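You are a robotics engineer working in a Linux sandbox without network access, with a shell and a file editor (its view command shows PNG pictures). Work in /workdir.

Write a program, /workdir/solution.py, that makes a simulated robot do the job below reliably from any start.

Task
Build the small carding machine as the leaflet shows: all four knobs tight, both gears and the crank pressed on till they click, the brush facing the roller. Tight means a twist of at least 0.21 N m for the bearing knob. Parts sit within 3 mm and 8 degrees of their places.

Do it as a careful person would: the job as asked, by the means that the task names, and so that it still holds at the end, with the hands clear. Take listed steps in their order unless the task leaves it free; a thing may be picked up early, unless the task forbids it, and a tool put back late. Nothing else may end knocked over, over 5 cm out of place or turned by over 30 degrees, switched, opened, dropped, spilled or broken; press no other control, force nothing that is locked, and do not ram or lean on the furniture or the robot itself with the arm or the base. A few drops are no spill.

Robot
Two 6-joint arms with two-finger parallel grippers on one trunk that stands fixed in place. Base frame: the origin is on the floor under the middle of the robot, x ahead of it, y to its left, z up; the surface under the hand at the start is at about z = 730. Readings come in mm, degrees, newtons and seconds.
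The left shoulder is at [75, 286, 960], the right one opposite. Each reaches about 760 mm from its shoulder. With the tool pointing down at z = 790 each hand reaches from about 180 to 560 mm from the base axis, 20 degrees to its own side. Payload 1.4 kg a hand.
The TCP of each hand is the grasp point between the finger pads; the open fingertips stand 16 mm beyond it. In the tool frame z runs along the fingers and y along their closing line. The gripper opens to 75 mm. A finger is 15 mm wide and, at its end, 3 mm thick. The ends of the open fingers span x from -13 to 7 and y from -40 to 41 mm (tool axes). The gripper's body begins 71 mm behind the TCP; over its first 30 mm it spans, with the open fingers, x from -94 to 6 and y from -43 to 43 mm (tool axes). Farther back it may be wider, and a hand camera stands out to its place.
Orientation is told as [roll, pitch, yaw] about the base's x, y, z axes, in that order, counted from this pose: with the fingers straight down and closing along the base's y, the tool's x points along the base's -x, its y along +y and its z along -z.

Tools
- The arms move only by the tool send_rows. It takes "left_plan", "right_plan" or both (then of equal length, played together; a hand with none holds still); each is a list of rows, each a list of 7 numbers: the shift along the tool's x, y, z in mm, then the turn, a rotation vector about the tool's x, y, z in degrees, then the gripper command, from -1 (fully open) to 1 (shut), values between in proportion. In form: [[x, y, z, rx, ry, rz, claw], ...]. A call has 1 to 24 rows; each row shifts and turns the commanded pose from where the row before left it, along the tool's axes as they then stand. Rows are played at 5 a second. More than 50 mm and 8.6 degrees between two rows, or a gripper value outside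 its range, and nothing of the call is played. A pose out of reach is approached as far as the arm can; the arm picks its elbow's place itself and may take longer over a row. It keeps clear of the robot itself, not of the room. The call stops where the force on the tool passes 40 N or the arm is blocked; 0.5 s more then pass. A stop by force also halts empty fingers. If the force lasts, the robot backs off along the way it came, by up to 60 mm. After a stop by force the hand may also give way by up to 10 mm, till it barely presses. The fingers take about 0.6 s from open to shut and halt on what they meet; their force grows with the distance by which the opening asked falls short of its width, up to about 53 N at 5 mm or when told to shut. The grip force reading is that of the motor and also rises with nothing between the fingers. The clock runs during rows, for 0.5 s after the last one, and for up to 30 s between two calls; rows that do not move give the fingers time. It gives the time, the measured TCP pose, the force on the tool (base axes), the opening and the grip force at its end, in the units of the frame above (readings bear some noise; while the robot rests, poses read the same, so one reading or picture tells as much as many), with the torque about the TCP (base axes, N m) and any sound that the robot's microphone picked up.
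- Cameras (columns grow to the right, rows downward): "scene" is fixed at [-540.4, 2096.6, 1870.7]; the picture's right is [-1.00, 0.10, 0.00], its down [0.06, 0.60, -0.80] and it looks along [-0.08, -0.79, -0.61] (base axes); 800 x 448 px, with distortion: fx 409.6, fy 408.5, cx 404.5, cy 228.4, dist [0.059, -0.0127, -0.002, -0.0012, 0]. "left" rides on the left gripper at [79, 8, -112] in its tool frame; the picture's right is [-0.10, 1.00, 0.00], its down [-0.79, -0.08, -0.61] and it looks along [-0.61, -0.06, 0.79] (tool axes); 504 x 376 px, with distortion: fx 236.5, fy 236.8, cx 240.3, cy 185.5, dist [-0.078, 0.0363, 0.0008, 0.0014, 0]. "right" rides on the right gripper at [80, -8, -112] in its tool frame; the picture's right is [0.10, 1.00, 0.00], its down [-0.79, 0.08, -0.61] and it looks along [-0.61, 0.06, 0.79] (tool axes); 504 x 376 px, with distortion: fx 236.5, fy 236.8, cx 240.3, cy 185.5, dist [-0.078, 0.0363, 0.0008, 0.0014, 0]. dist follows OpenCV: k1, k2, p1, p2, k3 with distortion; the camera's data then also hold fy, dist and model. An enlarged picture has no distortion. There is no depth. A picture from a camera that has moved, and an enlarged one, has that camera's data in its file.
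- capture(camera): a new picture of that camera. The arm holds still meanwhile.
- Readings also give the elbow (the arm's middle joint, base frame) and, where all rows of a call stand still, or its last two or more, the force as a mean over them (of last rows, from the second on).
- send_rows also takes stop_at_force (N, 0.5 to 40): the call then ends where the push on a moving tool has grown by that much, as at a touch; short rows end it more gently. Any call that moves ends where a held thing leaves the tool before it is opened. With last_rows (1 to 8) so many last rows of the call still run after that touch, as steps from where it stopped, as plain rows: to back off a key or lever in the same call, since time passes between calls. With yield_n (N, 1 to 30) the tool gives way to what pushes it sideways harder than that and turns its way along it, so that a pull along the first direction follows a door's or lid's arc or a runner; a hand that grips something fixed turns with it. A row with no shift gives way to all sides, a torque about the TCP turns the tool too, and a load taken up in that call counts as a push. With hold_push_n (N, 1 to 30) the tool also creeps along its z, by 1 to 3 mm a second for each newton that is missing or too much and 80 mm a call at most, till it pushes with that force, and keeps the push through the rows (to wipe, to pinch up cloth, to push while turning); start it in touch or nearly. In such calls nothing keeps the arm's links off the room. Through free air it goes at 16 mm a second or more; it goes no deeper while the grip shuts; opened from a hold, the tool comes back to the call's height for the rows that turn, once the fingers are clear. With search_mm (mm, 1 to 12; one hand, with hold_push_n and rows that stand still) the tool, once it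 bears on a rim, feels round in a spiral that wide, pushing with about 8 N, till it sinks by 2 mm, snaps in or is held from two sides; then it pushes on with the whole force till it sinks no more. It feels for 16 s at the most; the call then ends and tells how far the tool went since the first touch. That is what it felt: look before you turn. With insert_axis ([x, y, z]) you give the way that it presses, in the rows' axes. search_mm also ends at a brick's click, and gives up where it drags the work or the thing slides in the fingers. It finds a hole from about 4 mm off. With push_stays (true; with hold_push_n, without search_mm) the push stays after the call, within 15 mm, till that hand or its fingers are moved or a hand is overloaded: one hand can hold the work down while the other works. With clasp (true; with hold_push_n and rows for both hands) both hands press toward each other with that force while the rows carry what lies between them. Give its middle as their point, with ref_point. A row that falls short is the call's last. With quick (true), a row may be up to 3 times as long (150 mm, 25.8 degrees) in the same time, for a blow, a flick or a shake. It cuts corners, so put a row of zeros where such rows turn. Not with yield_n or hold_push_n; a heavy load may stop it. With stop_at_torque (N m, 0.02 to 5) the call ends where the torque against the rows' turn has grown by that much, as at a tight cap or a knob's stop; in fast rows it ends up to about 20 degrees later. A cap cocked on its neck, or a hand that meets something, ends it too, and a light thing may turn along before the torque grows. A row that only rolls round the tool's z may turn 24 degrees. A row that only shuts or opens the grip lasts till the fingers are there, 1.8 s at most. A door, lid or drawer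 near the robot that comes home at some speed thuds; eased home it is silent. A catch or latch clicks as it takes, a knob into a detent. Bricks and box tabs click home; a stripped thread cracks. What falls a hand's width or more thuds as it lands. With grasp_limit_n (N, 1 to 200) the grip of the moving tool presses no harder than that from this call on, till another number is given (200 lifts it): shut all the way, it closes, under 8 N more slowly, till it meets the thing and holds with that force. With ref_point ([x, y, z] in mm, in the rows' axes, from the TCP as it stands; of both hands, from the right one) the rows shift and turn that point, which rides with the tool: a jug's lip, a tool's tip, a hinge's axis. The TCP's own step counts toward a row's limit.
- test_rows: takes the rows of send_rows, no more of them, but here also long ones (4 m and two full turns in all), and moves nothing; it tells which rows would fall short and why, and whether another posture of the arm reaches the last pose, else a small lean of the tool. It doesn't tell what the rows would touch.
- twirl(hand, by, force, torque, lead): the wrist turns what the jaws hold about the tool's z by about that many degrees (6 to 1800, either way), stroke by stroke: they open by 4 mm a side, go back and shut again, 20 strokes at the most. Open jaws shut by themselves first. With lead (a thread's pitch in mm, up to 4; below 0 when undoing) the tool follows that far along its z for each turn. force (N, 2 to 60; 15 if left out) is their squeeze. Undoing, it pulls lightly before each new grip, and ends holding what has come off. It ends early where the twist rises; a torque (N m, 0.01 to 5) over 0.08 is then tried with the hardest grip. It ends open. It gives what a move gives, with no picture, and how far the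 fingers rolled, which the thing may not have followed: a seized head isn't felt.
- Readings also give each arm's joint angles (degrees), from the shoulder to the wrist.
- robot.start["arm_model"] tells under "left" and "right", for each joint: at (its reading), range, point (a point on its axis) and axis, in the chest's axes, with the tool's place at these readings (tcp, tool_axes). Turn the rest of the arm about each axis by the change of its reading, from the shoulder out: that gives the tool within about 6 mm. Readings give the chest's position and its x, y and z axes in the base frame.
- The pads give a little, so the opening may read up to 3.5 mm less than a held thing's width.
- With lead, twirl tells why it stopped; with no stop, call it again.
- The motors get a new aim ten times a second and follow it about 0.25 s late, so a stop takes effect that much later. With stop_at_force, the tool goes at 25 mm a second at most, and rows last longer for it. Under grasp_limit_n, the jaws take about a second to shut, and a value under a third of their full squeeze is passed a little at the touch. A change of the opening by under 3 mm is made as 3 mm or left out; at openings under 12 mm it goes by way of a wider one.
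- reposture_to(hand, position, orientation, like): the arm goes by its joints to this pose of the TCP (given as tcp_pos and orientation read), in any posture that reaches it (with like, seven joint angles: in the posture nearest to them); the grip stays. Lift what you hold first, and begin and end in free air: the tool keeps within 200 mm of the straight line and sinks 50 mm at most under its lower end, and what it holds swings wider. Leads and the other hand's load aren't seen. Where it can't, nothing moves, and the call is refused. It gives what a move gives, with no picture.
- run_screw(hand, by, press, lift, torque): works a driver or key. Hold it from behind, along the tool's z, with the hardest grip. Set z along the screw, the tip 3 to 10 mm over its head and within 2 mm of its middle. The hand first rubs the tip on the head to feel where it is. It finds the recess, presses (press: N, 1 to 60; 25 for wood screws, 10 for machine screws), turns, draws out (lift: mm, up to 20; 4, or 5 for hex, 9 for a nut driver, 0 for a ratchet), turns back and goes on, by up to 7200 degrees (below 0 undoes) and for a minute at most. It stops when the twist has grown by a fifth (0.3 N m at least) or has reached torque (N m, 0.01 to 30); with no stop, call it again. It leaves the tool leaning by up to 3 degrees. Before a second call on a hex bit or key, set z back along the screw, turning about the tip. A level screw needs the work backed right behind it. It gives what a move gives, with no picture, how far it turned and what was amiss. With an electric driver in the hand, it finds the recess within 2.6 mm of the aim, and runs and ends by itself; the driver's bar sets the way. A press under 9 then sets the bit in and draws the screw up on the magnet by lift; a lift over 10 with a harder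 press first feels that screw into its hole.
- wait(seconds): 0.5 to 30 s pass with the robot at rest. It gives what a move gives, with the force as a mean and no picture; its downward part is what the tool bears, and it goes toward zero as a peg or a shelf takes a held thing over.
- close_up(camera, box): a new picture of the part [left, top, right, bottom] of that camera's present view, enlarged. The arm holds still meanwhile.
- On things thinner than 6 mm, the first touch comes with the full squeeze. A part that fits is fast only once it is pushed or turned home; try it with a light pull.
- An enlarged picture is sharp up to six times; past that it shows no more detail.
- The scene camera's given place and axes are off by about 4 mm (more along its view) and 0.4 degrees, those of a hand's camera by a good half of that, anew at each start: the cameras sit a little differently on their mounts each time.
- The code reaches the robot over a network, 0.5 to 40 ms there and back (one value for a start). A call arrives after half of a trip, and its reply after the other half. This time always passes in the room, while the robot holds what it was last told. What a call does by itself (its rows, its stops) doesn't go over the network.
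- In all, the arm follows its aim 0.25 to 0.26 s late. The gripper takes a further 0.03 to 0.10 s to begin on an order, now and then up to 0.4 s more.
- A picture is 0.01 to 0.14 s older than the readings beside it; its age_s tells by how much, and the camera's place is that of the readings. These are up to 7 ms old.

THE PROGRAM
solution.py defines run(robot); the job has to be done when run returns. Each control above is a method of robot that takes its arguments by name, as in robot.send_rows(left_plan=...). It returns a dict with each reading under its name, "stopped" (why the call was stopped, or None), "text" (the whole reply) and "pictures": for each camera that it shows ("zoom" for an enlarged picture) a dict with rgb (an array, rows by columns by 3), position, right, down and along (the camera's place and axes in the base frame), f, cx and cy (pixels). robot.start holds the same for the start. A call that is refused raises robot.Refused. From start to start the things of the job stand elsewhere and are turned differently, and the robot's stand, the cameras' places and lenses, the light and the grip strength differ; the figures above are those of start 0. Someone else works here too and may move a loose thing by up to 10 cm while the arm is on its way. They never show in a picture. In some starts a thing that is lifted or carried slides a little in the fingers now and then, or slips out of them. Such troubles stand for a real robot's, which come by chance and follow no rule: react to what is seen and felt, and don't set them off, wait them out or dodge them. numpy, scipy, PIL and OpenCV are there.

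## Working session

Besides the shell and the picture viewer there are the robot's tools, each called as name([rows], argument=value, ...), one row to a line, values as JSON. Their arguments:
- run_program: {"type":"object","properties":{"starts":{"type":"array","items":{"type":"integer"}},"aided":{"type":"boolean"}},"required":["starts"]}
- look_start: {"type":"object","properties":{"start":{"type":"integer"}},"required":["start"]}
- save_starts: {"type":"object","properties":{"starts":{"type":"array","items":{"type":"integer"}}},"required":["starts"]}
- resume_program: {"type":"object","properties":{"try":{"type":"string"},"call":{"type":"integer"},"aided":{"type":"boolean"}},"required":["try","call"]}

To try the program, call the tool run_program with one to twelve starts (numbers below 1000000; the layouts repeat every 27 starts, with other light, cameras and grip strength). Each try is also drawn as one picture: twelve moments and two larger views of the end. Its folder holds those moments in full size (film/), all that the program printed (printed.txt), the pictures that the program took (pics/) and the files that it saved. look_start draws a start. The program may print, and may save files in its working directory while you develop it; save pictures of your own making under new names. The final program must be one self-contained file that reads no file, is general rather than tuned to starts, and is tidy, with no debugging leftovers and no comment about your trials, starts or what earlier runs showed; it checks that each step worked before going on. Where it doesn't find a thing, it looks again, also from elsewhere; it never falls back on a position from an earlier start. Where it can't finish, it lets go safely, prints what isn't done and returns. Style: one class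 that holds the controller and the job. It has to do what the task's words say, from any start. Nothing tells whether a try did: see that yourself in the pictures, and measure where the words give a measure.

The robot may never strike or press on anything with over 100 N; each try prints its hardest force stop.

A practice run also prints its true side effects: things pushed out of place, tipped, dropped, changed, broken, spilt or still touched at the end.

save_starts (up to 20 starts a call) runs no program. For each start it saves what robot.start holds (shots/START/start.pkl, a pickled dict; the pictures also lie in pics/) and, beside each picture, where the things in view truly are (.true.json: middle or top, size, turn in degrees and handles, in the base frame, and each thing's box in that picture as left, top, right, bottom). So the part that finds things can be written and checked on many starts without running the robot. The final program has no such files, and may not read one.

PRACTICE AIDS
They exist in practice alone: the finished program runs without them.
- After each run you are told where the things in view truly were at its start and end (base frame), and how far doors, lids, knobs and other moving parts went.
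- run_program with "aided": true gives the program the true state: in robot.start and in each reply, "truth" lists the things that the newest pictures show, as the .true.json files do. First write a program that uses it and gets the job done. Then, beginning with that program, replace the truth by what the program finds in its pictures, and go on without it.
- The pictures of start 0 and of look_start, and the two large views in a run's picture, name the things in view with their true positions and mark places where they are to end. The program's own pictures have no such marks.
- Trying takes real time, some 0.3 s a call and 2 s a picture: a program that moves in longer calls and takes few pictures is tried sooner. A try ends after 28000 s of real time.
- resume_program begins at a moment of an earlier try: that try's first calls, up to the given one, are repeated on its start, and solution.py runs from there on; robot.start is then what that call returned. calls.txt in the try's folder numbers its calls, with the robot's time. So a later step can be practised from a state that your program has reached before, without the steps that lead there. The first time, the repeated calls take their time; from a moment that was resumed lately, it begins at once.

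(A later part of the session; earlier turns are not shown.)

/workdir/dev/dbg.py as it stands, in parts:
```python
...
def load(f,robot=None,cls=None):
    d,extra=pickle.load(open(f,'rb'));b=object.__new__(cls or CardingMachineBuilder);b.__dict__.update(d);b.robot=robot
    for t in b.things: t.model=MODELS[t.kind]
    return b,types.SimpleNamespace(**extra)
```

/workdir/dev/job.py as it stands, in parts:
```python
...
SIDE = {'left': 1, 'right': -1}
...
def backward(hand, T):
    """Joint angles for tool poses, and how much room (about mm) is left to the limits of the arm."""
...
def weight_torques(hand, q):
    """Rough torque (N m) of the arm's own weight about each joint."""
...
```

```bash
cd /workdir; cat dev/src/h_planning.py dev/src/i_screwing.py dev/src/i_tpress.py
```

```text
    # ------------------------------------------------------------ choosing grips

    def hold_costs(self, hand, tools, widths, way, without):
        """What it costs to stand at each tool pose, to back off from it, and to draw the part out along way."""
        stages = np.stack([tools, tools @ pose(-BACK_OFF * Z), shifted(tools, way / 2), shifted(tools, way)])
        q, room = self.joints_for(hand, stages)
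        room, costs = room.min(0), np.full(len(tools), np.inf)
        body = carry(tools, [[-44, 0, -110]])[:, 0]
        left = np.flatnonzero((room > 7) & (body[:, 2] > self.where(self.bench)[2, 3] + 25))
        gap = np.full(len(tools), np.inf)
        for stage in q:
            if len(left):
                found = self.clearance(hand, stage[left], widths[left] + SPARE, without, beyond=9)
                gap[left] = np.minimum(gap[left], found)
                left = left[found > 0.5]
        if len(left):
            sight = carry(tools[left], np.linspace(self.arms[hand].mount[:3, 3], 10 * Z, 12)[:-2])
            hidden = self.gaps(sight, 0.0, without) < 2
            hidden |= distance(TRUNK, sight.reshape(-1, 3)).reshape(len(left), -1).min(1) < 15
            costs[left] = strain(room[left]) + 4 * np.exp(-gap[left] / 2.5) + 1.5 * (1 + tools[left, 2, 2]) + 6 * hidden
        return costs

    def way_out(self, thing):
        """The shift that frees a part from its seat or from what stands round it."""
        T, frame = self.where(thing), self.where(self.frame)
        for place in (place for place in self.seats if place.kind == thing.kind):
            short, aside = self.offset(thing, place)
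            if short.min() < place.entry and aside.max() < 4:
                return frame[:3, :3] @ place.way * (place.entry - short.min() + HOVER)
        rises = np.arange(15, 80, 10)
        free = self.gaps(carry(shifted(T, np.outer(rises, Z)), thing.model.cloud), 0.0, [thing]) > 8
        return rises[free.argmax()] * Z

    def target(self, place, short=0.0):
        """Where a part belongs when it is short of its seat; gears and crank go by their roller as it lies."""
        goal = shifted(place.home, short * place.way)
        if place.axle is None:
            return self.where(self.frame) @ goal
        roller = self.seats[place.axle]
        return self.where(roller.part) @ inverse(roller.home) @ goal

    def offset(self, thing, place):
        """How far the spots of a part are short of its seat, and how far to the side of it."""
        on_frame = place.home @ inverse(self.target(place)) @ self.where(thing) @ GRIPS[thing.kind].turns
        miss = carry(on_frame, place.spots) - carry(place.home, place.spots)
        miss = miss[length(miss).max(1).argmin()]
        short = miss @ place.way
        return short, length(miss - np.outer(short, place.way))

    def seat_costs(self, hand, thing, place, tools, widths):
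        """What it costs to bring a part to its seat with each of the grips."""
        way = self.where(self.frame)[:3, :3] @ place.way * (place.entry - place.rest + HOVER)
        return self.hold_costs(hand, self.target(place, place.rest) @ tools, widths, way, [thing])

    def end_costs(self, thing, place):
        """For each hand and grip, the cost at the seat of the best grip of that family."""
        grips, costs = GRIPS[thing.kind], {}
        for hand in SIDE:
            each = self.seat_costs(hand, thing, place, grips.tool, grips.width)
            costs[hand] = np.tile(each.reshape(len(grips.turns), -1).min(0), len(grips.turns))
        return costs

    def lean_costs(self, hand, thing, tools, widths, leans):
        """Costs (lean, grip) of taking a part up from where it lies."""
        tools, way = self.where(thing) @ tools, self.way_out(thing)
        return np.array([self.hold_costs(hand, askew(tools, lean), widths + abs(lean) / 3, way, [thing]) + abs(lean) / 2
                         for lean in leans])

    def start_costs(self, thing):
        """For each hand and grip, the cost of taking a part up; askew, if there is no good square grip."""
        grips = GRIPS[thing.kind]
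        for leans in (LEANS[:1], LEANS):
            costs = {hand: self.lean_costs(hand, thing, grips.tool, grips.width, leans).min(0) for hand in SIDE}
            if min((grips.cost + cost).min() for cost in costs.values()) < 10:
                break
        return costs

    def meeting_poses(self, thing, count):
        """Poses in the free air between the arms at which a part might change hands."""
        places = self.random.uniform([260, -110, 890], [420, 110, 1000], (count, 3))
        return pose(places, Rotation.random(count, self.random).as_matrix()) @ pose(-thing.model.centre)

    def meeting_costs(self, hand, poses, tools):
        """Costs (pose, grip) of holding a part in the air with each of the grips."""
        held = poses[:, None] @ tools
        room = np.minimum(self.joints_for(hand, held)[1], self.joints_for(hand, held @ pose(-BACK_OFF * Z))[1])
        crossing = SIDE[hand] * held[..., 1, 2]
        fit = (room > 15) & (held[..., 2, 2] < 0.35) & (crossing < 0.3)
        return np.where(fit, strain(np.maximum(room, 15)) + crossing + 1, np.inf)

    @staticmethod
    def hands_apart(tools, widths, other_tools, other_widths):
        """The room between two hands on one part, for each pair of grips."""
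        radii = HAND_SPHERES[:, 3] + 0.06 * (14 - HAND_SPHERES[:, 2])
        others = carry(other_tools, hand_centres(other_widths + SPARE)).reshape(-1, 3)
        return np.array([((cdist(own, others) - radii[:, None]).min(0).reshape(len(other_tools), -1) - radii).min(1)
                         for own in carry(tools, hand_centres(widths + SPARE))])

    def plan(self, thing, starts, ends):
        """The cheapest run of holds (hand, tool pose on the part, width) that brings a part to its seat, if any."""
        grips, nodes = GRIPS[thing.kind], {}
        for hand in SIDE:
            noise = self.random.uniform(0, 3, len(grips.cost))
            ranks = [np.argsort(grips.cost + cost + noise)[:count]
                     for cost, count in ((starts[hand], 45), (ends[hand], 60), (noise, 45))]
            chosen = np.unique(np.concatenate(ranks + [[(grips.cost + starts[hand] + ends[hand]).argmin()]]))
            nodes[hand] = SimpleNamespace(tool=grips.tool[chosen], width=grips.width[chosen], cost=grips.cost[chosen],
                                          start=starts[hand][chosen], end=ends[hand][chosen])
        if isinstance(thing.parent, str):
            own, width = nodes[thing.parent], self.arms[thing.parent].width
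            own.tool[0], own.width[0], own.cost[0], own.start[0] = inverse(thing.local), width, 0, 0
            own.end[0] = ends['held']
        runs = {hand: [(cost, [(hand, k)]) for k, cost in enumerate(n.cost + n.start)] for hand, n in nodes.items()}
        best, links = (TOO_COSTLY, []), None
        for handovers in range(3):
            done = [(cost + end, run) for hand in SIDE for (cost, run), end in zip(runs[hand], nodes[hand].end)]
            best = min([best] + done, key=lambda item: item[0])
            if best[0] < (handovers + 1) * (HANDOVER + 4) or handovers == 2:
                break
            links = links or self.links(thing, nodes)
            totals = {hand: np.array([cost for cost, _ in runs[OTHER[hand]]])[:, None] + links[hand] for hand in SIDE}
            runs = {hand: [(totals[hand][i, k] + nodes[hand].cost[k], runs[OTHER[hand]][i][1] + [(hand, k)])
                           for k, i in enumerate(totals[hand].argmin(0))] for hand in SIDE}
        return [SimpleNamespace(hand=hand, tool=nodes[hand].tool[k], width=nodes[hand].width[k], cost=best[0])
                for hand, k in best[1]]

    def links(self, thing, nodes):
        """For each taking hand, the cost (giver's grip, taker's grip) of a handover."""
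        left, right, poses = nodes['left'], nodes['right'], self.meeting_poses(thing, 1500)
        effort = np.full((len(left.tool), len(right.tool)), np.inf)
        for a, b in zip(self.meeting_costs('left', poses, left.tool), self.meeting_costs('right', poses, right.tool)):
            effort = np.minimum(effort, a[:, None] + b)
        apart = self.hands_apart(left.tool, left.width, right.tool, right.width)
        cost = np.where(apart > 2, HANDOVER + effort + 5 * np.exp(-np.abs(apart) / 4), np.inf)
        return {'right': cost, 'left': cost.T}

    # ------------------------------------------------------------ screwing

    def best_stroke(self, thing, place):
        """The hand, and its tool poses on the frame, that turn a knob clockwise farthest in one go."""
        grips, frame, options = GRIPS['knob'], self.where(self.frame), []
        tools = place.home @ grips.tool.reshape(len(grips.turns), -1, 4, 4)[:, grips.cost[:len(grips.cost) // len(grips.turns)] == 0]
        for hand in SIDE:
            q, room = self.joints_for(hand, frame @ shifted(tools, np.outer([-2, 7], Z)[:, None, None]))
            free = room.min(0) > 14
            for level in q:
                if free.any():
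                    free[free] = self.clearance(hand, level[free], KNOB_OPENING, [thing], beyond=9) > 4
            ahead = np.cumprod([np.roll(free, k, 0) for k in range(16)], 0).sum(0)
            merit = ahead - tools[..., 2, 2]
            turn, grip = np.unravel_index(merit.argmax(), merit.shape)
            options.append((merit.max(), hand, tools[turn, grip], 15 * (ahead[turn, grip] - 1)))
        _, hand, first, sweep = max(options, key=lambda option: option[0])
        if sweep < 30:
            raise Trouble(f'no room to turn the {place.name}')
        turns = pose(R=spin(2, -np.linspace(0, sweep, 2 * sweep // 15 + 1)))
        return hand, place.home @ turns @ inverse(place.home) @ first, sweep

    def knob_height(self, thing, place, hand):
        """Measure how far a knob on its stud still is from its seat."""
        self.believe(thing, self.frame, shifted(place.home, self.offset(thing, place)[0] * Z), [0.2, 0.2, 1.5, 0.5, 0.5, 0.1])
        self.absorb(self.views_of(thing, [hand]))
        if thing.support < FOUND:
            thing.checked = False
            raise Trouble(f'the {place.name} is not seen on its stud')
        return self.offset(thing, place)[0][0]

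    def screw(self, thing, place):
        """Run a knob down its stud, stroke by stroke, till it takes the twist."""
        hand, stroke, sweep = self.best_stroke(thing, place)
        height = self.offset(thing, place)[0][0]

        def tools():
            return self.where(self.frame) @ shifted(stroke, (height - 2) * Z)

        self.rest(OTHER[hand])
        self.fingers(hand, KNOB_OPENING)
        self.travel(hand, self.joints_for(hand, shifted(tools()[0], 20 * Z))[0])
        for count in range(int(2 * 360 * place.rest / PITCH / sweep) + 5):
            if count % 4 == 0:
                height = self.knob_height(thing, place, hand)
            self.settle(hand, tools()[0], [8 * Z], 2.5)
            stride = 2 if height > 1.2 else 1
            if self.trace(hand, tools()[stride::stride], opening=0, stop_at_torque=TWIST, quick=stride > 1):
                height = max(height - PITCH * sweep / 360, 0)
                thing.local = shifted(place.home, height * Z)
            else:
                resisted = 'torque' in (self.reading['stopped'] or '') and self.holds(hand, 28)
                self.fingers(hand, KNOB_OPENING)
                height = self.knob_height(thing, place, hand)
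                if resisted and height < 0.8:
                    self.glide(hand, shifted(self.where(hand), 25 * Z))
                    return
            reached = length(difference(tools(), self.aimed(hand)[None])).argmin()
            self.trace(hand, tools()[:reached + 1:3][::-1], opening=KNOB_OPENING, quick=True)
        raise Trouble(f'the {place.name} does not get tight')



    # ------------------------------------------------------------ pressing

    def bearings(self, hand, face, force, run=0.0):
        """Tool poses on a face (z outward) whose fingertips bear on it either side of its middle, with their costs.

        The face gives way by run.
        """
        around, tilt = grid(np.arange(0, 360, 15), np.arange(-45, 46, 15))
        tips = np.c_[-6 * np.sign(tilt), 0 * tilt, 16 + 0 * tilt]
        tools = pose(R=spin(2, around) @ spin(1, 180 + tilt)) @ pose(-tips)
        near, way, widths = face @ pose(4 * Z) @ tools, face[:3, 2], np.full(len(tools), STRADDLE - SPARE)
        loose = [t for t in self.things if t.parent is self.frame and not any(t is place.part for place in self.seats)]
        costs = np.maximum(self.hold_costs(hand, near, widths, 10 * way, ()),
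                           self.hold_costs(hand, shifted(near, -run * way), widths, 10 * way, loose))
        for k in np.flatnonzero(np.isfinite(costs)):
            q = self.joints_for(hand, near[k])[0]
            effort = self.effort(hand, -force * way, face[:3, 3], q)
            room = slack(self.as_read(hand, q) + effort)
            costs[k] += np.abs(effort).max() / 1.5 + self.random.uniform(0, 1) + (40 / room if room > 3 else np.inf)
        best = np.argsort(costs)[:min(np.isfinite(costs).sum(), 30)]
        return [SimpleNamespace(hand=hand, tool=tools[k], tip=tips[k], cost=costs[k],
                                shape=self.arm_shape(hand, self.joints_for(hand, near[k])[0], STRADDLE)) for k in best]

    def pair_of_bearings(self, top, hub, run):
        """The best way for one hand to bear down on the face top while the other pushes on the face hub."""
        pairs = [pair for hand in SIDE for pair in itertools.product(
            self.bearings(hand, top, HOLD_DOWN), self.bearings(OTHER[hand], hub, PUSHES[0], run))]
        for down, push in sorted(pairs, key=lambda pair: pair[0].cost + pair[1].cost):
            if self.arms_gap(down.shape[0][None], down.shape[1], *push.shape)[0] > 28:
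                return down, push
        raise Trouble('there is no room for both hands to press')

    def bear(self, hand, tool, face, newtons):
        """Hold the tool at a pose and push against a face, with one force for each row."""
        efforts = np.outer(newtons, self.effort(hand, -face[:3, 2], face[:3, 3]))
        return self.trace(hand, np.array([tool] * len(efforts)), efforts)

    def press(self, thing, place):
        """Push a part along its axle till it clicks, while the other hand holds the frame down by the nearest knob."""
        short = self.offset(thing, place)[0][0]
        knob = min((other for other in self.seats if other.kind == 'knob'),
                   key=lambda other: length(other.home[:3, 3] - place.home[:3, 3]))

        def top():
            return self.where(knob.part) @ pose(33 * Z)

        def hub(out=short):
            return self.target(place, out) @ pose(-place.spots[0], spin(1, -90))

        down, push = self.pair_of_bearings(top(), hub(), short)
        self.rest(push.hand)
        for bearing, face in ((down, top), (push, hub)):
            self.fingers(bearing.hand, STRADDLE)
            self.go_to(bearing.hand, self.joints_for(bearing.hand, face() @ pose(14 * Z) @ bearing.tool)[0])
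            self.absorb(self.views_of(thing, [bearing.hand]))
        for bearing, face in ((down, top), (push, hub)):
            self.settle(bearing.hand, face() @ bearing.tool, [bearing.tip], 1.2, face()[:3, 2], (6, 3))
        try:
            for force in PUSHES:
                self.bear(down.hand, top() @ down.tool, top(), np.linspace(5, HOLD_DOWN, 6))
                self.glide(push.hand, hub(2) @ push.tool, 3)
                self.bear(push.hand, hub(2) @ push.tool, hub(2), np.interp(range(12), (0, 5, 6, 11), (4, force, force, 0)))
                self.ease(down.hand, top() @ down.tool)
                if self.clicked:
                    return
            raise Trouble(f'the {place.name} does not click')
        finally:
            for bearing, face in ((push, hub), (down, top)):
                self.ease(bearing.hand, face() @ pose(14 * Z) @ bearing.tool)
            self.loosen(self.frame, BUDGE)
```

```bash
cd /workdir; cat dev/src/i_handling.py
```

```text
    # ------------------------------------------------------------ handling a part

    def views_of(self, thing, hands, spots=()):
        """From each camera, a view of a thing with its surroundings and enlarged ones of the spots it can see."""
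        T, views = self.where(thing), []
        for hand in hands:
            views.append(self.snap(hand, carry(T, thing.model.centre + (thing.model.extent + 25) * CUBE)))
            for spot in spots:
                pixel = self.project(views[-1], carry(inverse(self.camera(hand)), [spot]))
                if length(thing.model.extent) > 40 and self.in_view(views[-1], pixel)[0]:
                    views.insert(0, self.snap(hand, spot + 20 * CUBE))
        return views

    def holds(self, hand, width):
        return max(width - 7.5, 0.35 * width) < self.opening(hand) < width + 3

    def watch(self, thing, hands, spots=()):
        """Measure anew how a held part sits in the fingers, and how it stands to what is round it."""
        if not self.holds(thing.parent, self.arms[thing.parent].width):
            raise Trouble(f'the {thing.kind} has left the fingers')
        views = self.views_of(thing, hands, spots)
        for slid in (1, 4, 8):
            self.loosen(thing, slid * SLIP, 10 * Z)
            self.absorb(views)
            if thing.support > FOUND or thing.mass < 12:
                return
            self.mistrust(thing.parent)
        raise Trouble(f'the {thing.kind} is not seen in the fingers')

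    def grasp(self, thing, hold):
        """Take a part from the other hand, or take it up from where it lies."""
        hand, giver = hold.hand, thing.parent if isinstance(thing.parent, str) else None
        arm, spot, planned = self.arms[hand], [10 * Z], self.where(thing)
        lean = 0 if giver else LEANS[self.lean_costs(hand, thing, hold.tool[None], np.array([hold.width]), LEANS).argmin()]
        tool, wide = askew(hold.tool, lean), hold.width + SPARE + abs(lean) / 3
        self.fingers(hand, wide)
        self.travel(hand, self.joints_for(hand, planned @ tool @ pose(-BACK_OFF * Z))[0])
        for back in (BACK_OFF, 0):
            self.settle(hand, self.where(thing) @ tool @ pose(-back * Z), spot, 1 + back / 10)
            if giver:
                self.watch(thing, SIDE)
            else:
                self.loosen(thing, [2, 2, 0.5, 1, 1, 1] if back else [0.5] * 6)
                self.absorb(self.views_of(thing, [hand]))
                if back and (thing.support < FOUND or length(difference(planned, self.where(thing))) > 12):
                    thing.checked = False
                    raise Trouble(f'the {thing.kind} is not where it was')
        self.settle(hand, self.where(thing) @ tool, spot, 1.0)
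        self.fingers(hand, 0)
        if not (self.holds(hand, hold.width) or self.holds(hand, hold.width + abs(lean) / 3)):
            self.fingers(hand, wide)
            self.back_off(hand)
            thing.checked = False
            raise Trouble(f'the grip on the {thing.kind} missed')
        way, held = self.way_out(thing), inverse(self.where(hand)) @ self.where(thing) @ hold.tool
        squared = pose(held[:3, 3] * [1, 0, 1], turning(np.degrees(np.cross(held[:3, 1], Y))) @ held[:3, :3])
        self.believe(thing, hand, squared @ inverse(hold.tool), [0.1] * 6)
        self.loosen(thing, [0.5, 0.4, 0.5 + abs(lean) / 5, 0.8, 1, 0.8], 10 * Z)
        arm.load, arm.width, thing.left_at = thing, hold.width, None
        if giver:
            self.arms[giver].load = None
            self.fingers(giver, self.arms[giver].width + SPARE)
            self.back_off(giver)
        else:
            self.glide(hand, shifted(self.where(hand), way + abs(lean) / 2 * Z), 5)
        self.watch(thing, SIDE if giver else [hand])

    def back_off(self, hand):
        self.glide(hand, self.where(hand) @ pose(-BACK_OFF * Z))

    def release(self, thing, parent):
        """Open the fingers and draw the hand back; the part then rides on parent."""
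        hand = thing.parent
        self.believe(thing, parent, inverse(self.where(parent)) @ self.where(thing), [1, 1, 2, 2, 2, 1])
        self.arms[hand].load, thing.left_at = None, (parent, thing.local)
        self.fingers(hand, self.arms[hand].width + SPARE)
        self.back_off(hand)

    def free_spots(self, model, sides, keep_off):
        """Poses at which a part can lie flat with room round it, also off the (model, pose) pairs in keep_off."""
        bench, set_down, count = self.where(self.bench), self.heights(), 6000
        R = spin(2, self.random.uniform(0, 360, count)) @ sides[self.random.integers(len(sides), size=count)]
        places = carry(bench, self.random.uniform([-160, -540, 0], [160, 640, 0], (count, 3)))
        poses = set_down(model, pose(places, R) @ pose(-model.centre), np.zeros(count, int))
        x, y, _ = np.abs(np.moveaxis(carry(inverse(bench) @ poses, model.cloud[::3]), -1, 0))
        poses = poses[(x < 162).all(1) & ((y < 437).all(1) | (y > 440).all(1))]
        for shift in [0 * X, *spin(2, np.arange(0, 360, 45)) @ (20 * X)]:
            poses = poses[set_down(model, shifted(poses, shift), np.ones(len(poses), int))[:, 2, 3] < poses[:, 2, 3] + 1]
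        return poses[self.room_off(model, poses, keep_off) > 26]

    @staticmethod
    def room_off(model, poses, keep_off):
        """How far a part at each of some poses stays from all the (model, pose) pairs in keep_off."""
        gaps = np.full(len(poses), np.inf)
        for other, T in keep_off:
            points = carry(inverse(T) @ poses, model.cloud[::3])
            gaps = np.minimum(gaps, distance(other, points.reshape(-1, 3)).reshape(points.shape[:2]).min(1))
        return gaps

    def vacate(self, keep_off):
        """Lay aside the loose parts that are in the way of the (model, pose) pairs in keep_off."""
        for thing in self.things:
            if thing.kind in LOOSE and thing.parent is self.bench and not thing.lost:
                if self.room_off(thing.model, self.where(thing)[None], keep_off)[0] < 14:
                    self.relocate(thing, keep_off)

    def put_down(self, thing, sides=None, keep_off=()):
        """Lay a held part on a free spot in easy reach, on one of the given sides or else little turned."""
        hand = thing.parent
        if sides is None:
            sides = Rotation.create_group('O').as_matrix()
            sides = sides[np.argsort(-(sides[:, 2] @ self.where(thing)[2, :3]))[:8]]
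        poses = self.free_spots(thing.model, sides, keep_off)
        tools = poses @ inverse(thing.local)
        costs = self.hold_costs(hand, tools, np.full(len(tools), self.arms[hand].width), 40 * Z, [thing])
        costs += 3 * (1 - poses[:, 2, 2]) + np.abs(poses[:, 0, 3] - 420) / 40
        costs += length(difference(tools, self.where(hand)[None])) / 150
        if not np.isfinite(costs).any():
            raise Trouble(f'there is no free spot for the {thing.kind}')
        goal = poses[costs.argmin()]
        self.travel(hand, self.joints_for(hand, shifted(goal, 25 * Z) @ inverse(thing.local))[0])
        self.watch(thing, [hand])
        self.settle(hand, shifted(goal, 6 * Z) @ inverse(thing.local), carry(thing.local, [thing.model.centre]), 2.5)
        self.glide(hand, shifted(goal, -2 * Z) @ inverse(thing.local), 3)
        self.release(thing, self.bench)
        thing.checked = False

    def relocate(self, thing, keep_off=()):
        """Take a part up with the easiest grip and lay it down elsewhere, on the same side."""
        self.make_sure(thing)
        grips, starts, side = GRIPS[thing.kind], self.start_costs(thing), self.where(thing)[None, :3, :3]
        hand = min(SIDE, key=lambda hand: (grips.cost + starts[hand]).min())
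        best = (grips.cost + starts[hand]).argmin()
        if np.isinf(starts[hand][best]):
            raise Trouble(f'the {thing.kind} is out of reach')
        self.grasp(thing, SimpleNamespace(hand=hand, tool=grips.tool[best], width=grips.width[best]))
        self.put_down(thing, side, keep_off)

    def hand_over(self, thing, hold):
        """Pass a part to the other hand in the given grip, if there is a place where the hands can meet for that."""
        giver, taker = thing.parent, hold.hand
        poses, own = self.meeting_poses(thing, 12000), inverse(thing.local)
        cost = (self.meeting_costs(giver, poses, own[None]) + self.meeting_costs(taker, poses, hold.tool[None]))[:, 0]
        for k in np.argsort(cost)[:min(np.isfinite(cost).sum(), 40)]:
            q = self.joints_for(giver, poses[k] @ own)[0]
            taking = self.joints_for(taker, poses[k] @ hold.tool @ pose(np.outer([0, -BACK_OFF], Z)))[0]
            centres, radii = self.arm_shape(giver, q)
            room = min(self.clearance(giver, q[None], with_load=True)[0], self.clearance(taker, taking).min(),
                       self.arms_gap(*self.arm_shape(taker, taking), centres[radii > 20], radii[radii > 20]).min() + 10)
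            if room > 25:
                self.rest(taker)
                self.travel(giver, q)
                self.grasp(thing, hold)
                return

    def fetch(self, thing, place):
        """Get a part into a hand, in a grip with which it can be put on its seat."""
        grips, ends = GRIPS[thing.kind], self.end_costs(thing, place)
        if all(np.isinf(costs).all() for costs in ends.values()):
            raise Trouble(f'the place of the {place.name} is out of reach')
        if isinstance(thing.parent, str):
            self.watch(thing, [thing.parent])
        for _ in range(8):
            hand = thing.parent
            if not isinstance(hand, str):
                self.make_sure(thing)
                holds = self.plan(thing, self.start_costs(thing), ends)
                if holds:
                    self.grasp(thing, holds[0])
                else:
                    self.relocate(thing)
                continue
            turned = grips.turns @ inverse(thing.local)
            costs = self.seat_costs(hand, thing, place, turned, np.full(len(turned), self.arms[hand].width))
            ends['held'] = costs.min()
            holds = self.plan(thing, {side: np.full(len(grips.cost), np.inf) for side in SIDE}, ends)
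            if len(holds) == 1:
                thing.local = inverse(turned[costs.argmin()])
                return
            if holds:
                self.hand_over(thing, holds[1])
            else:
                self.put_down(thing)
        raise Trouble(f'there is no good grip on the {thing.kind}')

    def post_watcher(self, thing, spots, way):
        """Bring the free hand's camera to where it sees the spots from another side. Gives the cameras to use."""
        hand = thing.parent
        points = (spots[:, None] + 9 * CUBE).reshape(-1, 3)
        sight = unit(points.mean(0) - self.camera(hand)[:3, 3])
        for q in self.viewpoints(OTHER[hand], points, (230, 300, 380, 470), [self.frame], [sight, -Z], way)[:4]:
            with contextlib.suppress(Trouble):
                self.go_to(OTHER[hand], q)
                return list(SIDE)
        return [hand]

    def engage(self, thing, place):
        """Line a held part up with its seat and feel it in by a few millimetres. Gives the cameras that see it."""
        hand, way = thing.parent, self.where(self.frame)[:3, :3] @ place.way
        bite = min(place.entry - place.rest + 2, 9)

        def tool(short):
            return self.target(place, short) @ inverse(thing.local)

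        def spots():
            return carry(self.target(place, place.entry), place.spots)

        self.travel(hand, self.joints_for(hand, tool(place.entry + HOVER))[0])
        hands = self.post_watcher(thing, spots(), way)
        self.watch(thing, hands)
        if self.frame.support < 0.42 and not self.frame.checked:
            raise Trouble('the frame is not where it was')
        for _ in range(5):
            self.settle(hand, tool(place.entry + 8), carry(thing.local, place.spots), 1.8, way)
            self.watch(thing, hands, spots())
            self.settle(hand, tool(place.entry + 1), carry(thing.local, place.spots), 0.8, way, (4.5, 2))
            bottom = tool(place.entry - bite)
            self.glide(hand, bottom, 2.5)
            for radius in (1.5, 3):
                if (self.where(hand) - bottom)[:3, 3] @ way > bite - 4.5:
                    self.stir(hand, tool(place.entry - 2), way, radius, spots().mean(0), FEEL)
                    self.glide(hand, bottom, 2.5)
            self.watch(thing, hands)
            short, aside = self.offset(thing, place)
            if short.max() < place.entry - 2.5 and aside.max() < 2.5:
                return hands
            self.glide(hand, tool(place.entry + HOVER))
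        raise Trouble(f'the {thing.kind} does not go in')

    def stir(self, hand, goal, way, radius, point, force):
        """Circle about a pose in a spiral that opens and closes again, bearing lightly against way at a point."""
        across, rows = unit(np.cross(way, [0.1, 1, 0.1])), np.arange(20)[:, None]
        angle, size = rows * 2 * np.pi / 6.5, radius * np.interp(rows, (0, 7, 15, 19), (0.4, 1, 1, 0))
        self.trace(hand, shifted(goal, size * (np.cos(angle) * across + np.sin(angle) * np.cross(way, across))),
                   np.interp(rows, (0, 2, 17, 19), (0.3, 1, 1, 0)) * self.effort(hand, -force * way, point))

    def set_on(self, thing, place):
        """Put a held part on its seat and let go."""
        hand = thing.parent
        hands = self.engage(thing, place)
        way = self.where(self.frame)[:3, :3] @ place.way
        bottom = self.target(place, place.rest - 2) @ inverse(thing.local)
        self.glide(hand, bottom, 4)
        if (self.where(hand) - bottom)[:3, 3] @ way > 5 or place.axle is not None:
            self.stir(hand, bottom, way, 1.2, carry(self.where(thing), place.spots).mean(0), 2 * FEEL)
        self.release(thing, self.frame)
        self.loosen(self.frame, BUDGE / 2)
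        self.frame.checked = False
        return hands

    def review(self, thing, place, hands):
        """See whether a part that was let go stayed where the fingers left it or settled on its seat."""
        views = self.views_of(thing, hands)
        thing.lost = True
        self.absorb(views)
        short = 0 if place.axle is None else self.offset(thing, place)[0][0]
        trials = [self.try_pose(thing, T, views, [1, 1, 1.5, 2, 2, 1]) for T in (self.where(thing), self.target(place, short))]
        best = self.best_guise(thing, max(trials, key=lambda trial: trial.evidence), views)
        self.restore(best.state)
        if best.support < FOUND:
            thing.checked = False
            raise Trouble(f'the {place.name} is not seen in its place')

    def is_on(self, thing, place):
        """Whether a part sits on its seat, or far enough on it to be screwed or pressed home."""
        short, aside = self.offset(thing, place)
        allowed = place.entry - 3 if place.rest else 1.8
        return not isinstance(thing.parent, str) and np.abs(short).max() < allowed and aside.max() < 2.5
```

```bash
cd /workdir; cat dev/src/i_udrag.py dev/src/j_job.py; cat dev/tracing.py
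```

```text
    # ------------------------------------------------------------ moving the frame

    def station(self, place):
        """Where the frame should stand for a seat to be in reach; None if it may stay.

        For the parts that lie across the far rail, a distant frame comes as near as the holders let it, with its
        left end first. For the rest it goes back to where it stood, or nearly so.
        """
        bench = self.where(self.bench)
        ahead = (bench @ FRAME_HOME)[0, 3]
        if max(ahead, self.where(self.frame)[0, 3]) < 560 or self.seats.index(place) > self.seats.index(self.seat_of('knob')):
            return None
        if self.seats.index(place) >= self.seats.index(self.seat_of('washer')):
            return bench @ shifted(FRAME_HOME, -np.interp(ahead, (535, 585), (0, 28)) * X)
        nearer, turn = (np.interp(ahead, (535, 585, 635, 685), values) for values in ((0, 55, 58, 48), (0, 14, 24, 36)))
        return bench @ nudged(FRAME_HOME, [-nearer, 0, 0, 0, 0, turn])

    def seat_of(self, kind):
        return next(place for place in self.seats if place.kind == kind)

    def stage(self, place):
        """Bring the frame to its station for a seat, one end at a time, with the loose parts out of its way."""
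        goal = self.station(place)
        if goal is None or place.kind == 'knob':
            return
        for tolerance in (14, 8, 8, 8, 10, 12):
            start = self.where(self.frame)
            misses = (carry(goal, NEAR_STUDS) - carry(start, NEAR_STUDS)) @ goal[:3, 0]
            if np.abs(misses).max() < tolerance:
                return
            sweep = [(self.frame.model, nudged(start, share * difference(start, goal))) for share in (0.35, 0.7, 1.05)]
            for arm in self.arms.values():
                if arm.load:
                    self.put_down(arm.load, keep_off=sweep)
            self.vacate(sweep)
            end = np.where(np.abs(misses) < tolerance, np.inf, np.abs(misses)).argmin()
            self.drag(NEAR_STUDS[end], (misses[end] + 0.13 * misses[1 - end]) * unit(goal[:3, 0] + start[:3, 0]))
            self.find_frame()

    def stud_grip(self, stud, way):
        """The hand, and its tool pose on the frame, with which a stud is best drawn along way."""
        grips, options = pose(stud) @ STUD_GRIPS, []
        tools, widths = self.where(self.frame) @ grips, np.full(len(grips), 6.0)
        for hand in SIDE:
            costs = np.maximum(self.hold_costs(hand, tools, widths, 0 * Z, ()),
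                               self.hold_costs(hand, shifted(tools, way), widths, -way, self.with_riders(self.frame)))
            for k in np.flatnonzero(np.isfinite(costs)):
                q = self.joints_for(hand, shifted(tools[k], way))[0]
                effort = self.effort(hand, DRAG * unit(way), tools[k, :3, 3] + way, q)
                if slack(self.as_read(hand, q) + 1.5 * effort) > 10:
                    options.append((costs[k] + np.abs(effort).max() / 2 + grips[k, 2, 3] / 8, hand, grips[k]))
        if not options:
            raise Trouble('there is no hold on the frame')
        return min(options, key=lambda option: option[0])[1:]

    def drag(self, stud, way):
        """Take the frame by a stud and draw that end of it along way, with as much force as that turns out to need."""
        frame = self.frame
        hand, grip = self.stud_grip(stud, way)
        self.fingers(hand, 6 + SPARE)
        self.travel(hand, self.joints_for(hand, self.where(frame) @ grip @ pose(-BACK_OFF * Z))[0])
        for back in (BACK_OFF, 0):
            self.absorb([self.snap(hand, (self.where(frame) @ grip)[:3, 3] + 70 * CUBE)])
            self.settle(hand, self.where(frame) @ grip @ pose(-back * Z), [12 * Z], 1.5 + back / 10)
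        self.fingers(hand, 0)
        start = self.where(hand)
        if self.holds(hand, 6):
            goal, force, count = shifted(start, way), DRAG * unit(way), int(length(way) / 5) + 3
            line = shifted(start, np.outer(np.linspace(0, 1, count), way))
            for _ in range(4):
                effort = self.effort(hand, force, line[-1, :3, 3], self.joints_for(hand, line[-1])[0])
                moving = self.trace(hand, line, np.outer(np.minimum(np.arange(1, len(line) + 1) / 3, 1), effort) if len(line) > 2 else effort)
                left = (goal - self.where(hand))[:3, 3] * [1, 1, 0]
                if not moving or left @ unit(way) < 4:
                    break
                force, line = force + 0.25 * left * min(1, 12 / length(left)), np.array([goal] * 2)
            self.ease(hand, self.where(hand))
        pivot = carry(self.where(frame), [stud * [0, -0.7, 0]])[0]
        before, after = (unit((T[:3, 3] - pivot) * [1, 1, 0]) for T in (start, self.where(hand)))
        turned = pose(pivot, spin(2, np.degrees(np.arcsin(np.cross(before, after)[2])))) @ pose(-pivot) @ self.where(frame)
        self.believe(frame, self.bench, inverse(self.where(self.bench)) @ turned, [5, 4, 0, 0, 0, 3])
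        self.fingers(hand, 6 + SPARE)
        self.back_off(hand)

    # ------------------------------------------------------------ the job

    def prepare(self):
        """Find the board, turning the arms to other sides if need be, and then the parts on it."""
        swings = [25, 50, 5]
        while not self.find_bench([self.snap(hand) for hand in SIDE]):
            if not swings:
                raise Trouble('the board is not to be seen')
            swing = swings.pop(0)
            for hand in SIDE:
                with contextlib.suppress(Trouble):
                    self.go_to(hand, self.rest_joints(hand) + swing * np.eye(6)[0])
        for kind in LOOSE:
            self.add_thing(kind, self.bench, np.eye(4), np.ones(6))
        for hand in SIDE:
            self.rest(hand)
        self.survey()

    def choose(self, place):
        """The part that is in a hand or on the seat already, or else the one that is most easily brought there."""
        parts = [t for t in self.named(place.kind) if not any(t is other.part for other in self.seats)]
        if any(t.lost for t in parts):
            self.survey()
        parts = [t for t in parts if not t.lost]
        if not parts:
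            raise Trouble(f'no {place.kind} is to be seen')
        for thing in parts:
            if len(parts) == 1 or isinstance(thing.parent, str) or length(self.offset(thing, place)).max() < 70:
                return thing
        ends, grips = self.end_costs(parts[0], place), GRIPS[place.kind]
        return min(parts, key=lambda t: min((grips.cost + cost + np.minimum(ends[hand], 30)).min()
                                            for hand, cost in self.start_costs(t).items()))

    def mount(self, place):
        """Fill one seat of the leaflet, starting over after each trouble."""
        self.clicked = False
        for attempt in range(TRIES):
            try:
                if attempt:
                    self.recover(attempt % 3 == 0)
                return self.fit_part(place)
            except Trouble as trouble:
                print(f'{place.name}: {trouble}')
        raise Trouble(f'the {place.name} could not be fitted')

    def fit_part(self, place):
        self.stage(place)
        if place.axle is not None and not any(arm.load for arm in self.arms.values()):
            self.vacate([(FORECOURT, self.where(self.frame))])
        thing = self.choose(place)
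        self.make_sure(thing)
        if not self.is_on(thing, place):
            self.fetch(thing, place)
            self.review(thing, place, self.set_on(thing, place))
            if not self.is_on(thing, place):
                thing.checked = False
                raise Trouble(f'the {place.name} does not sit right')
        if place.kind == 'knob':
            self.screw(thing, place)
        if place.axle is not None and not self.clicked:
            self.press(thing, place)
        self.fasten(thing, place)

    def fasten(self, thing, place):
        """Count a part as mounted: from now on it rides on the frame, on its seat."""
        doubt = [0.9, 0.4, 0.2, 0.1, 0.1, 0.3] if 'roller' in place.kind else [0.4, 0.4, 0.2, 0.3, 0.3, 0.3]
        self.believe(thing, self.frame, inverse(self.where(self.frame)) @ self.target(place), doubt)
        place.part = thing

    def withdraw(self, hand):
        """Take a hand back, letting go of all but its load. A load that has gone is looked for below where it was."""
        arm, thing = self.arms[hand], self.arms[hand].load
        if thing and not self.holds(hand, arm.width):
            arm.load, thing.lost, thing.checked = None, True, False
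            below = self.heights()(thing.model, self.where(thing)[None], np.ones(1, int))[0]
            self.believe(thing, self.bench, inverse(self.where(self.bench)) @ below, np.ones(6))
        if not arm.load and arm.claw == 1:
            self.fingers(hand, self.opening(hand) + SPARE)
        self.rest(hand)

    def recover(self, afresh):
        """Get the hands clear and the frame's place right after a trouble; afresh, a held part is laid down too."""
        for hand in SIDE:
            with contextlib.suppress(Trouble):
                self.withdraw(hand)
        self.find_frame()
        for arm in self.arms.values():
            if arm.load and afresh:
                self.put_down(arm.load)

    def check(self):
        """Look the machine over. A seat whose part only rests on it, and has gone, counts as empty again."""
        self.match(self.find_frame(), self.with_riders(self.frame))
        for place in self.seats:
            thing = place.part
            if place.kind in ('chute', 'pick', 'brush') and thing.mass > 10 and thing.support < 0.4:
                place.part = None
                self.inspect(thing)
                if self.is_on(thing, place):
                    self.fasten(thing, place)

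    def clear_away(self):
        """Lay down whatever is still held and take both hands back."""
        for hand, arm in self.arms.items():
            for _ in range(3):
                with contextlib.suppress(Trouble):
                    self.withdraw(hand)
                    if arm.load:
                        self.put_down(arm.load)
                        self.rest(hand)

    def build(self):
        """Work through the leaflet, and tell what came of it."""
        try:
            self.prepare()
            for _ in range(2):
                for place in self.seats:
                    if place.part is None:
                        self.mount(place)
                self.check()
                if all(place.part for place in self.seats):
                    break
        except Trouble as trouble:
            print(f'Stopped: {trouble}.')
        self.clear_away()
        missing = [place.name for place in self.seats if place.part is None]
        print('Not done: ' + ', '.join(missing) if missing else 'The carding machine is built.')


def run(robot):
    CardingMachineBuilder(robot).build()

"""dev-only tracing subclass"""
from dbg import *
import traceback
def f1(v): return '['+' '.join('%.1f'%x for x in np.ravel(v))+']'
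class Counter:
    def __init__(s,r): s.r=r;s.n=0;s.spent={};s.t0=time.time();s.start=r.start;s.Refused=r.Refused
    def __getattr__(s,k):
        f=getattr(s.r,k)
        def g(**kw):
            s.n+=1;t=time.time();r=f(**kw);s.spent[k]=s.spent.get(k,0)+time.time()-t
            odd={a:v for a,v in r.items() if k!='close_up' and not a.startswith(('left','right','chest','stop')) and a not in ('stopped','text','time_s','pictures','truth')}
            lines=[l for l in r.get('text','').split('\n') if l and not l.startswith(('left','right','chest','time_s'))] if k!='close_up' else []
            if odd:
                with open('log.txt','a') as out: print('%4d       ODD'%s.n,k,odd,file=out)
            return r
        return g
class Traced(CardingMachineBuilder):
    depth=0;pics=True;npic=0
    def log(s,*a):
        with open('log.txt','a') as f: print('%4d %5.0f'%(s.robot.n,s.reading['time_s']),' '*s.depth+' '.join(str(x) for x in a),file=f)
    def absorb(s,views):
        c0={v.hand:s.camera(v.hand) for v in views};l0=[t.local for t in s.things]
        super().absorb(views)
        show=[(t,l) for t,l in zip(s.things,l0) if isinstance(t.parent,str) or t is s.focus or t is s.frame]
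        s.npic+=1
        s.log('look#%d'%s.npic,''.join(v.hand[0] for v in views),'cam',*[f1(difference(c0[h],s.camera(h))[:3]) for h in c0],*['| %s %.2f/%.0f %s'%(t.kind,t.support,t.mass,f1(difference(l,t.local)) if t is not s.frame else '') for t,l in show])
        if s.pics:
            os.makedirs('o',exist_ok=True);ims=[overlay(s,v) for v in views]
            cv2.imwrite('o/%03d.jpg'%s.npic,np.hstack(ims))
    focus=None
    def knob_height(s,*a):
        r=super().knob_height(*a);s.log('height %.2f'%r);return r
    def best_stroke(s,*a):
        r=super().best_stroke(*a);s.log('stroke',r[0],r[2],f1(r[1][0,:3,2]));return r
    def play(s,hand,aims,opening=None,**o):
        a0=s.arms[hand].aim;q0=s.read_joints(hand);r=None
        try: r=super().play(hand,aims,opening,**o)
        finally:
            st=[];f=sys._getframe(1)
            while f and len(st)<7: st.append(f.f_code.co_name);f=f.f_back
            ld=s.arms[hand].load
            with open('plays.pkl','ab') as out: pickle.dump(dict(n=s.robot.n,hand=hand,aims=np.array([a0,*aims]),q0=q0,q=s.read_joints(hand),pose=s.read_pose(hand),ok=r,opening=opening,o=o,sag=s.arms[hand].sag,F=s.reading[hand+'_ft_force'],load=ld.kind if ld else None,stack=st,t=s.reading['time_s'],width=s.opening(hand)),out)
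        if not r: s.log('STOP',hand,(s.reading['stopped'] or '')[11:80],'F',f1(s.reading['left_ft_force']),f1(s.reading['right_ft_force']),'' if s.reading['stopped'] else [l for l in s.reading['text'].split('\n') if 'reach' in l] if not r else '','q',f1(s.read_joints(hand)))
        return r
    def settle(s,hand,goal,spots,tol,way=Z,lead=()):
        n=s.robot.n;super().settle(hand,goal,spots,tol,way,lead);s.log('settle',hand,s.robot.n-n,'miss',f1(carry(s.where(hand),spots)-carry(goal,spots)))
    def stir(s,hand,goal,way,radius,p,f):
        a=difference(goal,s.where(hand));super().stir(hand,goal,way,radius,p,f);s.log('stir',radius,f1(a),'->',f1(difference(goal,s.where(hand))))
    def plan(s,thing,starts,ends):
        r=super().plan(thing,starts,ends);s.log('plan',thing.kind,'%.1f'%r[0].cost if r else 'NONE',*['%s at%s z%s'%(h.hand,f1(h.tool[:3,3]),f1(h.tool[:3,2])) for h in r]);return r
    def fingers(s,hand,o):
        super().fingers(hand,o);s.log('fingers',hand,'%.0f'%o,'->',s.opening(hand))
    def offset(s,thing,place):
        r=super().offset(thing,place)
        if sys._getframe(1).f_code.co_name not in ("way_out","tell","screw","knob_height","review","press"): s.log('offset short',f1(r[0]),'entry',place.entry,'aside',f1(r[1]))
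        return r
    def find(s,thing,views,near=None):
        r=super().find(thing,views,near);s.log('find',thing.kind,r,'%.2f'%thing.support,f1(carry(thing.local,[thing.model.centre])+[540,-30,739]),'up',f1(thing.local[:3,2]));return r
    def truth(s,hand,thing,words,at=None,size=25):
        c=carry(s.where(thing),[thing.model.centre]);c0=c if at is None else np.array([at])
        sv=s.robot.r.close_up;got={}
        def cu(**k): got['r']=sv(**k);return got['r']
        s.robot.close_up=cu;s.snap(hand,c0+size*CUBE,20);del s.robot.close_up
        s.log('names',[t['name'] for t in got['r'].get('truth',[])])
        for t in got['r'].get('truth',[]):
            if any(w in t['name'] for w in words): s.log('TRUTH',{k:v for k,v in t.items() if k!='box'})
        s.log('BELIEF',f1(c),'frame',f1(s.where(s.frame)[:3,3]))
    def bear(s,hand,tool,face,n):
        e=s.effort(hand,-face[:3,2]*max(n),face[:3,3]);r=super().bear(hand,tool,face,n);s.log('bear',hand,max(n),'z',f1(tool[:3,2]),'effort',f1(e),'F',f1(s.reading[hand+'_ft_force']),f1(difference(tool,s.where(hand))));return r
    def best_guise(s,thing,trial,views):
        s.trials=[trial];r=super().best_guise(thing,trial,views)
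        if len(s.trials)>1: s.log('guises',thing.kind,*['%s%.1f(%.1f)'%('*'*(t is r),t.evidence,s.notch_evidence(thing,t.pose,views)) for t in s.trials])
        s.trials=[];return r
    def try_pose(s,*a):
        r=super().try_pose(*a);s.trials=getattr(s,'trials',[])[-4:]+[r];return r
    def mistrust(s,hand):
        s.log('mistrust',hand);super().mistrust(hand)
    def stud_grip(s,stud,way):
        r=super().stud_grip(stud,way);s.log('stud',f1(stud),'way',f1(way),r[0],'at',f1(r[1][:3,3]),'z',f1(r[1][:3,2]),'y',f1(r[1][:3,1]));return r
    def trace(s,hand,tools,efforts=0.0,**o):
        r=super().trace(hand,tools,efforts,**o)
        if sys._getframe(1).f_code.co_name=='drag': s.log('drawn; left',f1(difference(s.where(hand),tools[-1])),'effort',f1(np.atleast_2d(efforts)[-1]),'F',f1(s.reading[hand+'_ft_force']))
        return r
    def fit_part(s,place):
        s.checkpoint(place.name if not hasattr(place,'tried') else place.name+' again');place.tried=1;return super().fit_part(place)
    def checkpoint(s,name):
        s.log('real %.0f'%(time.time()-s.robot.t0),{k:round(v) for k,v in s.robot.spent.items()});s.log('CHECKPOINT',name);save(s,'cp_%s.pkl'%name.replace(' ','_'),n=s.robot.n)
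def wrap(name):
    def f(s,*a,**k):
        d=[x.name if hasattr(x,'name') else x.kind if hasattr(x,'kind') else x for x in a if isinstance(x,str) or hasattr(x,'kind')]
        for x in a:
            if hasattr(x,'slot'): s.focus=x
        s.log('>',name,*d);s.depth+=1
        try:
            r=getattr(CardingMachineBuilder,name)(s,*a,**k)
            if name=='find_frame': s.log('frame at',f1(difference(FRAME_HOME,s.frame.local)))
            return r
        except Trouble as e:
            if not getattr(e,'told',0): s.log('TROUBLE',e);e.told=1;s.troubles=getattr(s,'troubles',0)+1;save(s,'cp_t%d.pkl'%s.troubles,n=s.robot.n);s.log('CHECKPOINT t%d'%s.troubles)
            raise
        finally: s.depth-=1
    setattr(Traced,name,f)
for n in 'find_frame check clear_away move_frame mount put_down inspect survey grasp hand_over engage release review screw press drag recover relocate'.split():
    if hasattr(CardingMachineBuilder,n): wrap(n)
def begin(robot,cp=None):
    r=Counter(robot)
    if not cp: return Traced(r)
    b,x=load(cp,r,Traced);r.n=x.n;b.depth=0
    fresh=leaflet()
    for a,c in zip(fresh,b.seats): a.part=c.part
    b.seats=fresh;b.clicked=False
    return b
```

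```bash
cd /workdir/dev; export PYTHONPATH=/workdir/dev:$PYTHONPATH; cat > t17.py <<'E'
from job import *
import pickle,glob,sys
np.set_printoptions(precision=2,suppress=True,linewidth=170)
def loadp(f):
    out=[]
    with open(f,'rb') as h:
        while True:
            try: out.append(pickle.load(h))
            except EOFError: return out
if __name__=='__main__':
  for f in sorted(glob.glob('/workdir/runs/052*/plays.pkl')):
    P=loadp(f);print(f,len(P))
    for hand in SIDE:
        R=[]
        for p in P:
            if p['hand']!=hand or not p['ok']: continue
            if any(x in p['stack'] for x in ('stir','drag','bear')): continue
            qa=backward(hand,p['aims'])[0]
            R.append((qa[-1]-p['q'],p['q']-p['q0'],weight_torques(hand,p['q']),qa[-1]-qa[max(-4,-len(qa))],backward(hand,p['pose'])[0]-p['q'],p['stack'][0],p['load']))
        e,dq,g,da,km=[np.array([r[k] for r in R]) for k in range(5)]
        print(hand,len(R),'kin mismatch',km.mean(0),km.std(0))
        for j in range(6):
            m=(np.abs(dq[:,j])>0.3)&(np.sign(dq[:,j])==np.sign(da[:,j]))
            A=np.c_[np.ones(m.sum()),g[m,j],np.sign(dq[m,j])]
            c=np.linalg.lstsq(A,e[m,j],rcond=None)[0]
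            print('  j',j,m.sum(),'raw %.2f'%e[m,j].std(),'coef',c,'res %.2f'%(e[m,j]-A@c).std(),'g range',g[:,j].min().round(2),g[:,j].max().round(2))
E
python3 t17.py
```

```text
/workdir/runs/052_start12/plays.pkl 70
left 63 kin mismatch [-0.   -0.01  0.01 -0.01  0.    0.01] [0.04 0.06 0.09 0.08 0.05 0.06]
  j 0 20 raw 0.17 coef [-0.06  0.    0.09] res 0.14 g range 0.0 0.0
  j 1 33 raw 0.25 coef [0.06 0.   0.2 ] res 0.14 g range 3.0 12.95
  j 2 36 raw 0.52 coef [ 0.74 -0.25  0.08] res 0.49 g range 3.34 5.77
  j 3 40 raw 0.47 coef [0.2  0.04 0.13] res 0.45 g range -0.39 0.97
  j 4 19 raw 0.26 coef [ 0.01 -0.68  0.13] res 0.16 g range -0.12 0.38
  j 5 27 raw 0.20 coef [ -0.12 -10.53   0.05] res 0.19 g range -0.02 0.01
right 7 kin mismatch [ 0.    0.03 -0.03  0.   -0.01  0.02] [0.04 0.03 0.04 0.07 0.05 0.05]
  j 0 7 raw 0.14 coef [0.07 0.   0.12] res 0.07 g range 0.0 0.0
  j 1 7 raw 0.37 coef [ 0.2  -0.04  0.31] res 0.29 g range 2.83 10.32
  j 2 7 raw 0.48 coef [ 7.09 -1.22  0.01] res 0.31 g range 5.34 6.25
  j 3 6 raw 0.35 coef [-0.66  0.78  0.11] res 0.20 g range 0.21 1.31
  j 4 6 raw 0.22 coef [-0.01  0.77  0.26] res 0.10 g range -0.12 0.25
  j 5 7 raw 0.30 coef [0.19 5.09 0.31] res 0.10 g range -0.05 0.01
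/workdir/runs/052_start16/plays.pkl 86
left 58 kin mismatch [ 0.    0.    0.01 -0.    0.    0.01] [0.04 0.04 0.06 0.07 0.05 0.05]
  j 0 23 raw 0.20 coef [0.01 0.   0.15] res 0.13 g range 0.0 0.0
  j 1 36 raw 0.30 coef [ 0.01 -0.01  0.26] res 0.17 g range 2.84 11.81
  j 2 35 raw 0.40 coef [ 0.37 -0.1   0.12] res 0.37 g range 3.33 6.08
  j 3 40 raw 0.37 coef [0.04 0.23 0.15] res 0.34 g range -0.24 1.32
  j 4 20 raw 0.20 coef [ 0.04 -0.49  0.13] res 0.11 g range -0.21 0.21
  j 5 27 raw 0.25 coef [0.01 1.76 0.16] res 0.20 g range -0.03 0.05
right 28 kin mismatch [ 0.   -0.01  0.01 -0.01  0.    0.01] [0.04 0.05 0.07 0.06 0.05 0.04]
  j 0 12 raw 0.17 coef [0.12 0.   0.14] res 0.10 g range 0.0 0.0
  j 1 21 raw 0.22 coef [-0.13 -0.01  0.16] res 0.16 g range 0.56 12.03
  j 2 19 raw 0.35 coef [ 1.2  -0.19  0.16] res 0.31 g range 4.7 6.41
  j 3 20 raw 0.36 coef [-0.21  0.    0.04] res 0.36 g range -0.23 1.27
  j 4 14 raw 0.38 coef [ 0.18 -1.55  0.12] res 0.22 g range -0.08 0.4
  j 5 13 raw 0.25 coef [0.12 1.29 0.2 ] res 0.16 g range -0.05 0.01
/workdir/runs/052_start25/plays.pkl 94
left 74 kin mismatch [-0.    0.01 -0.01  0.01  0.   -0.01] [0.03 0.06 0.08 0.06 0.04 0.05]
  j 0 23 raw 0.20 coef [-0.13  0.    0.07] res 0.19 g range 0.0 0.0
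  j 1 37 raw 0.34 coef [-0.26  0.02  0.17] res 0.28 g range 1.47 12.36
  j 2 42 raw 0.49 coef [ 0.13 -0.04  0.22] res 0.43 g range 3.32 6.18
  j 3 47 raw 0.40 coef [ 0.13 -0.02  0.16] res 0.37 g range -0.59 1.29
  j 4 27 raw 0.28 coef [-0.05 -0.48  0.19] res 0.19 g range -0.11 0.26
  j 5 24 raw 0.25 coef [-0.03 -2.29  0.14] res 0.21 g range -0.02 0.04
right 19 kin mismatch [ 0.01 -0.   -0.01  0.    0.    0.03] [0.04 0.04 0.05 0.04 0.06 0.04]
  j 0 15 raw 0.30 coef [0.19 0.   0.12] res 0.28 g range 0.0 0.0
  j 1 14 raw 0.29 coef [-0.33  0.08  0.03] res 0.19 g range 1.22 10.63
  j 2 15 raw 0.44 coef [-1.28  0.22  0.3 ] res 0.29 g range 5.08 6.28
  j 3 15 raw 0.48 coef [ 0.1  -0.36  0.32] res 0.29 g range -0.0 1.29
  j 4 14 raw 0.29 coef [0.05 0.88 0.18] res 0.24 g range -0.26 0.15
  j 5 14 raw 0.21 coef [ 0.23 -0.46  0.07] res 0.20 g range -0.02 0.05
/workdir/runs/052_start3/plays.pkl 64
left 56 kin mismatch [-0.   -0.    0.01 -0.01 -0.02  0.01] [0.03 0.05 0.08 0.08 0.05 0.05]
  j 0 19 raw 0.26 coef [-0.02  0.    0.22] res 0.14 g range 0.0 0.0
  j 1 30 raw 0.32 coef [ 0.18 -0.04  0.29] res 0.13 g range 2.98 12.68
  j 2 32 raw 0.28 coef [-0.46  0.11  0.15] res 0.23 g range 3.73 5.67
  j 3 38 raw 0.31 coef [-0.11 -0.27  0.1 ] res 0.28 g range -0.22 0.97
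  j 4 19 raw 0.22 coef [-0.01 -0.45  0.12] res 0.15 g range -0.15 0.26
  j 5 19 raw 0.24 coef [0.08 7.18 0.14] res 0.20 g range -0.02 0.01
right 8 kin mismatch [-0.    0.01  0.02 -0.03  0.03  0.01] [0.02 0.06 0.07 0.06 0.05 0.05]
  j 0 8 raw 0.13 coef [-0.    0.    0.08] res 0.11 g range 0.0 0.0
  j 1 8 raw 0.21 coef [ 0.18 -0.01  0.17] res 0.15 g range 2.35 8.27
  j 2 8 raw 0.23 coef [ 2.5  -0.47  0.1 ] res 0.15 g range 5.11 6.02
  j 3 8 raw 0.35 coef [-0.02 -0.08  0.29] res 0.19 g range -0.01 1.01
  j 4 7 raw 0.16 coef [0.01 0.51 0.19] res 0.04 g range -0.16 0.13
  j 5 8 raw 0.16 coef [0.1  3.6  0.14] res 0.08 g range -0.05 0.0
```

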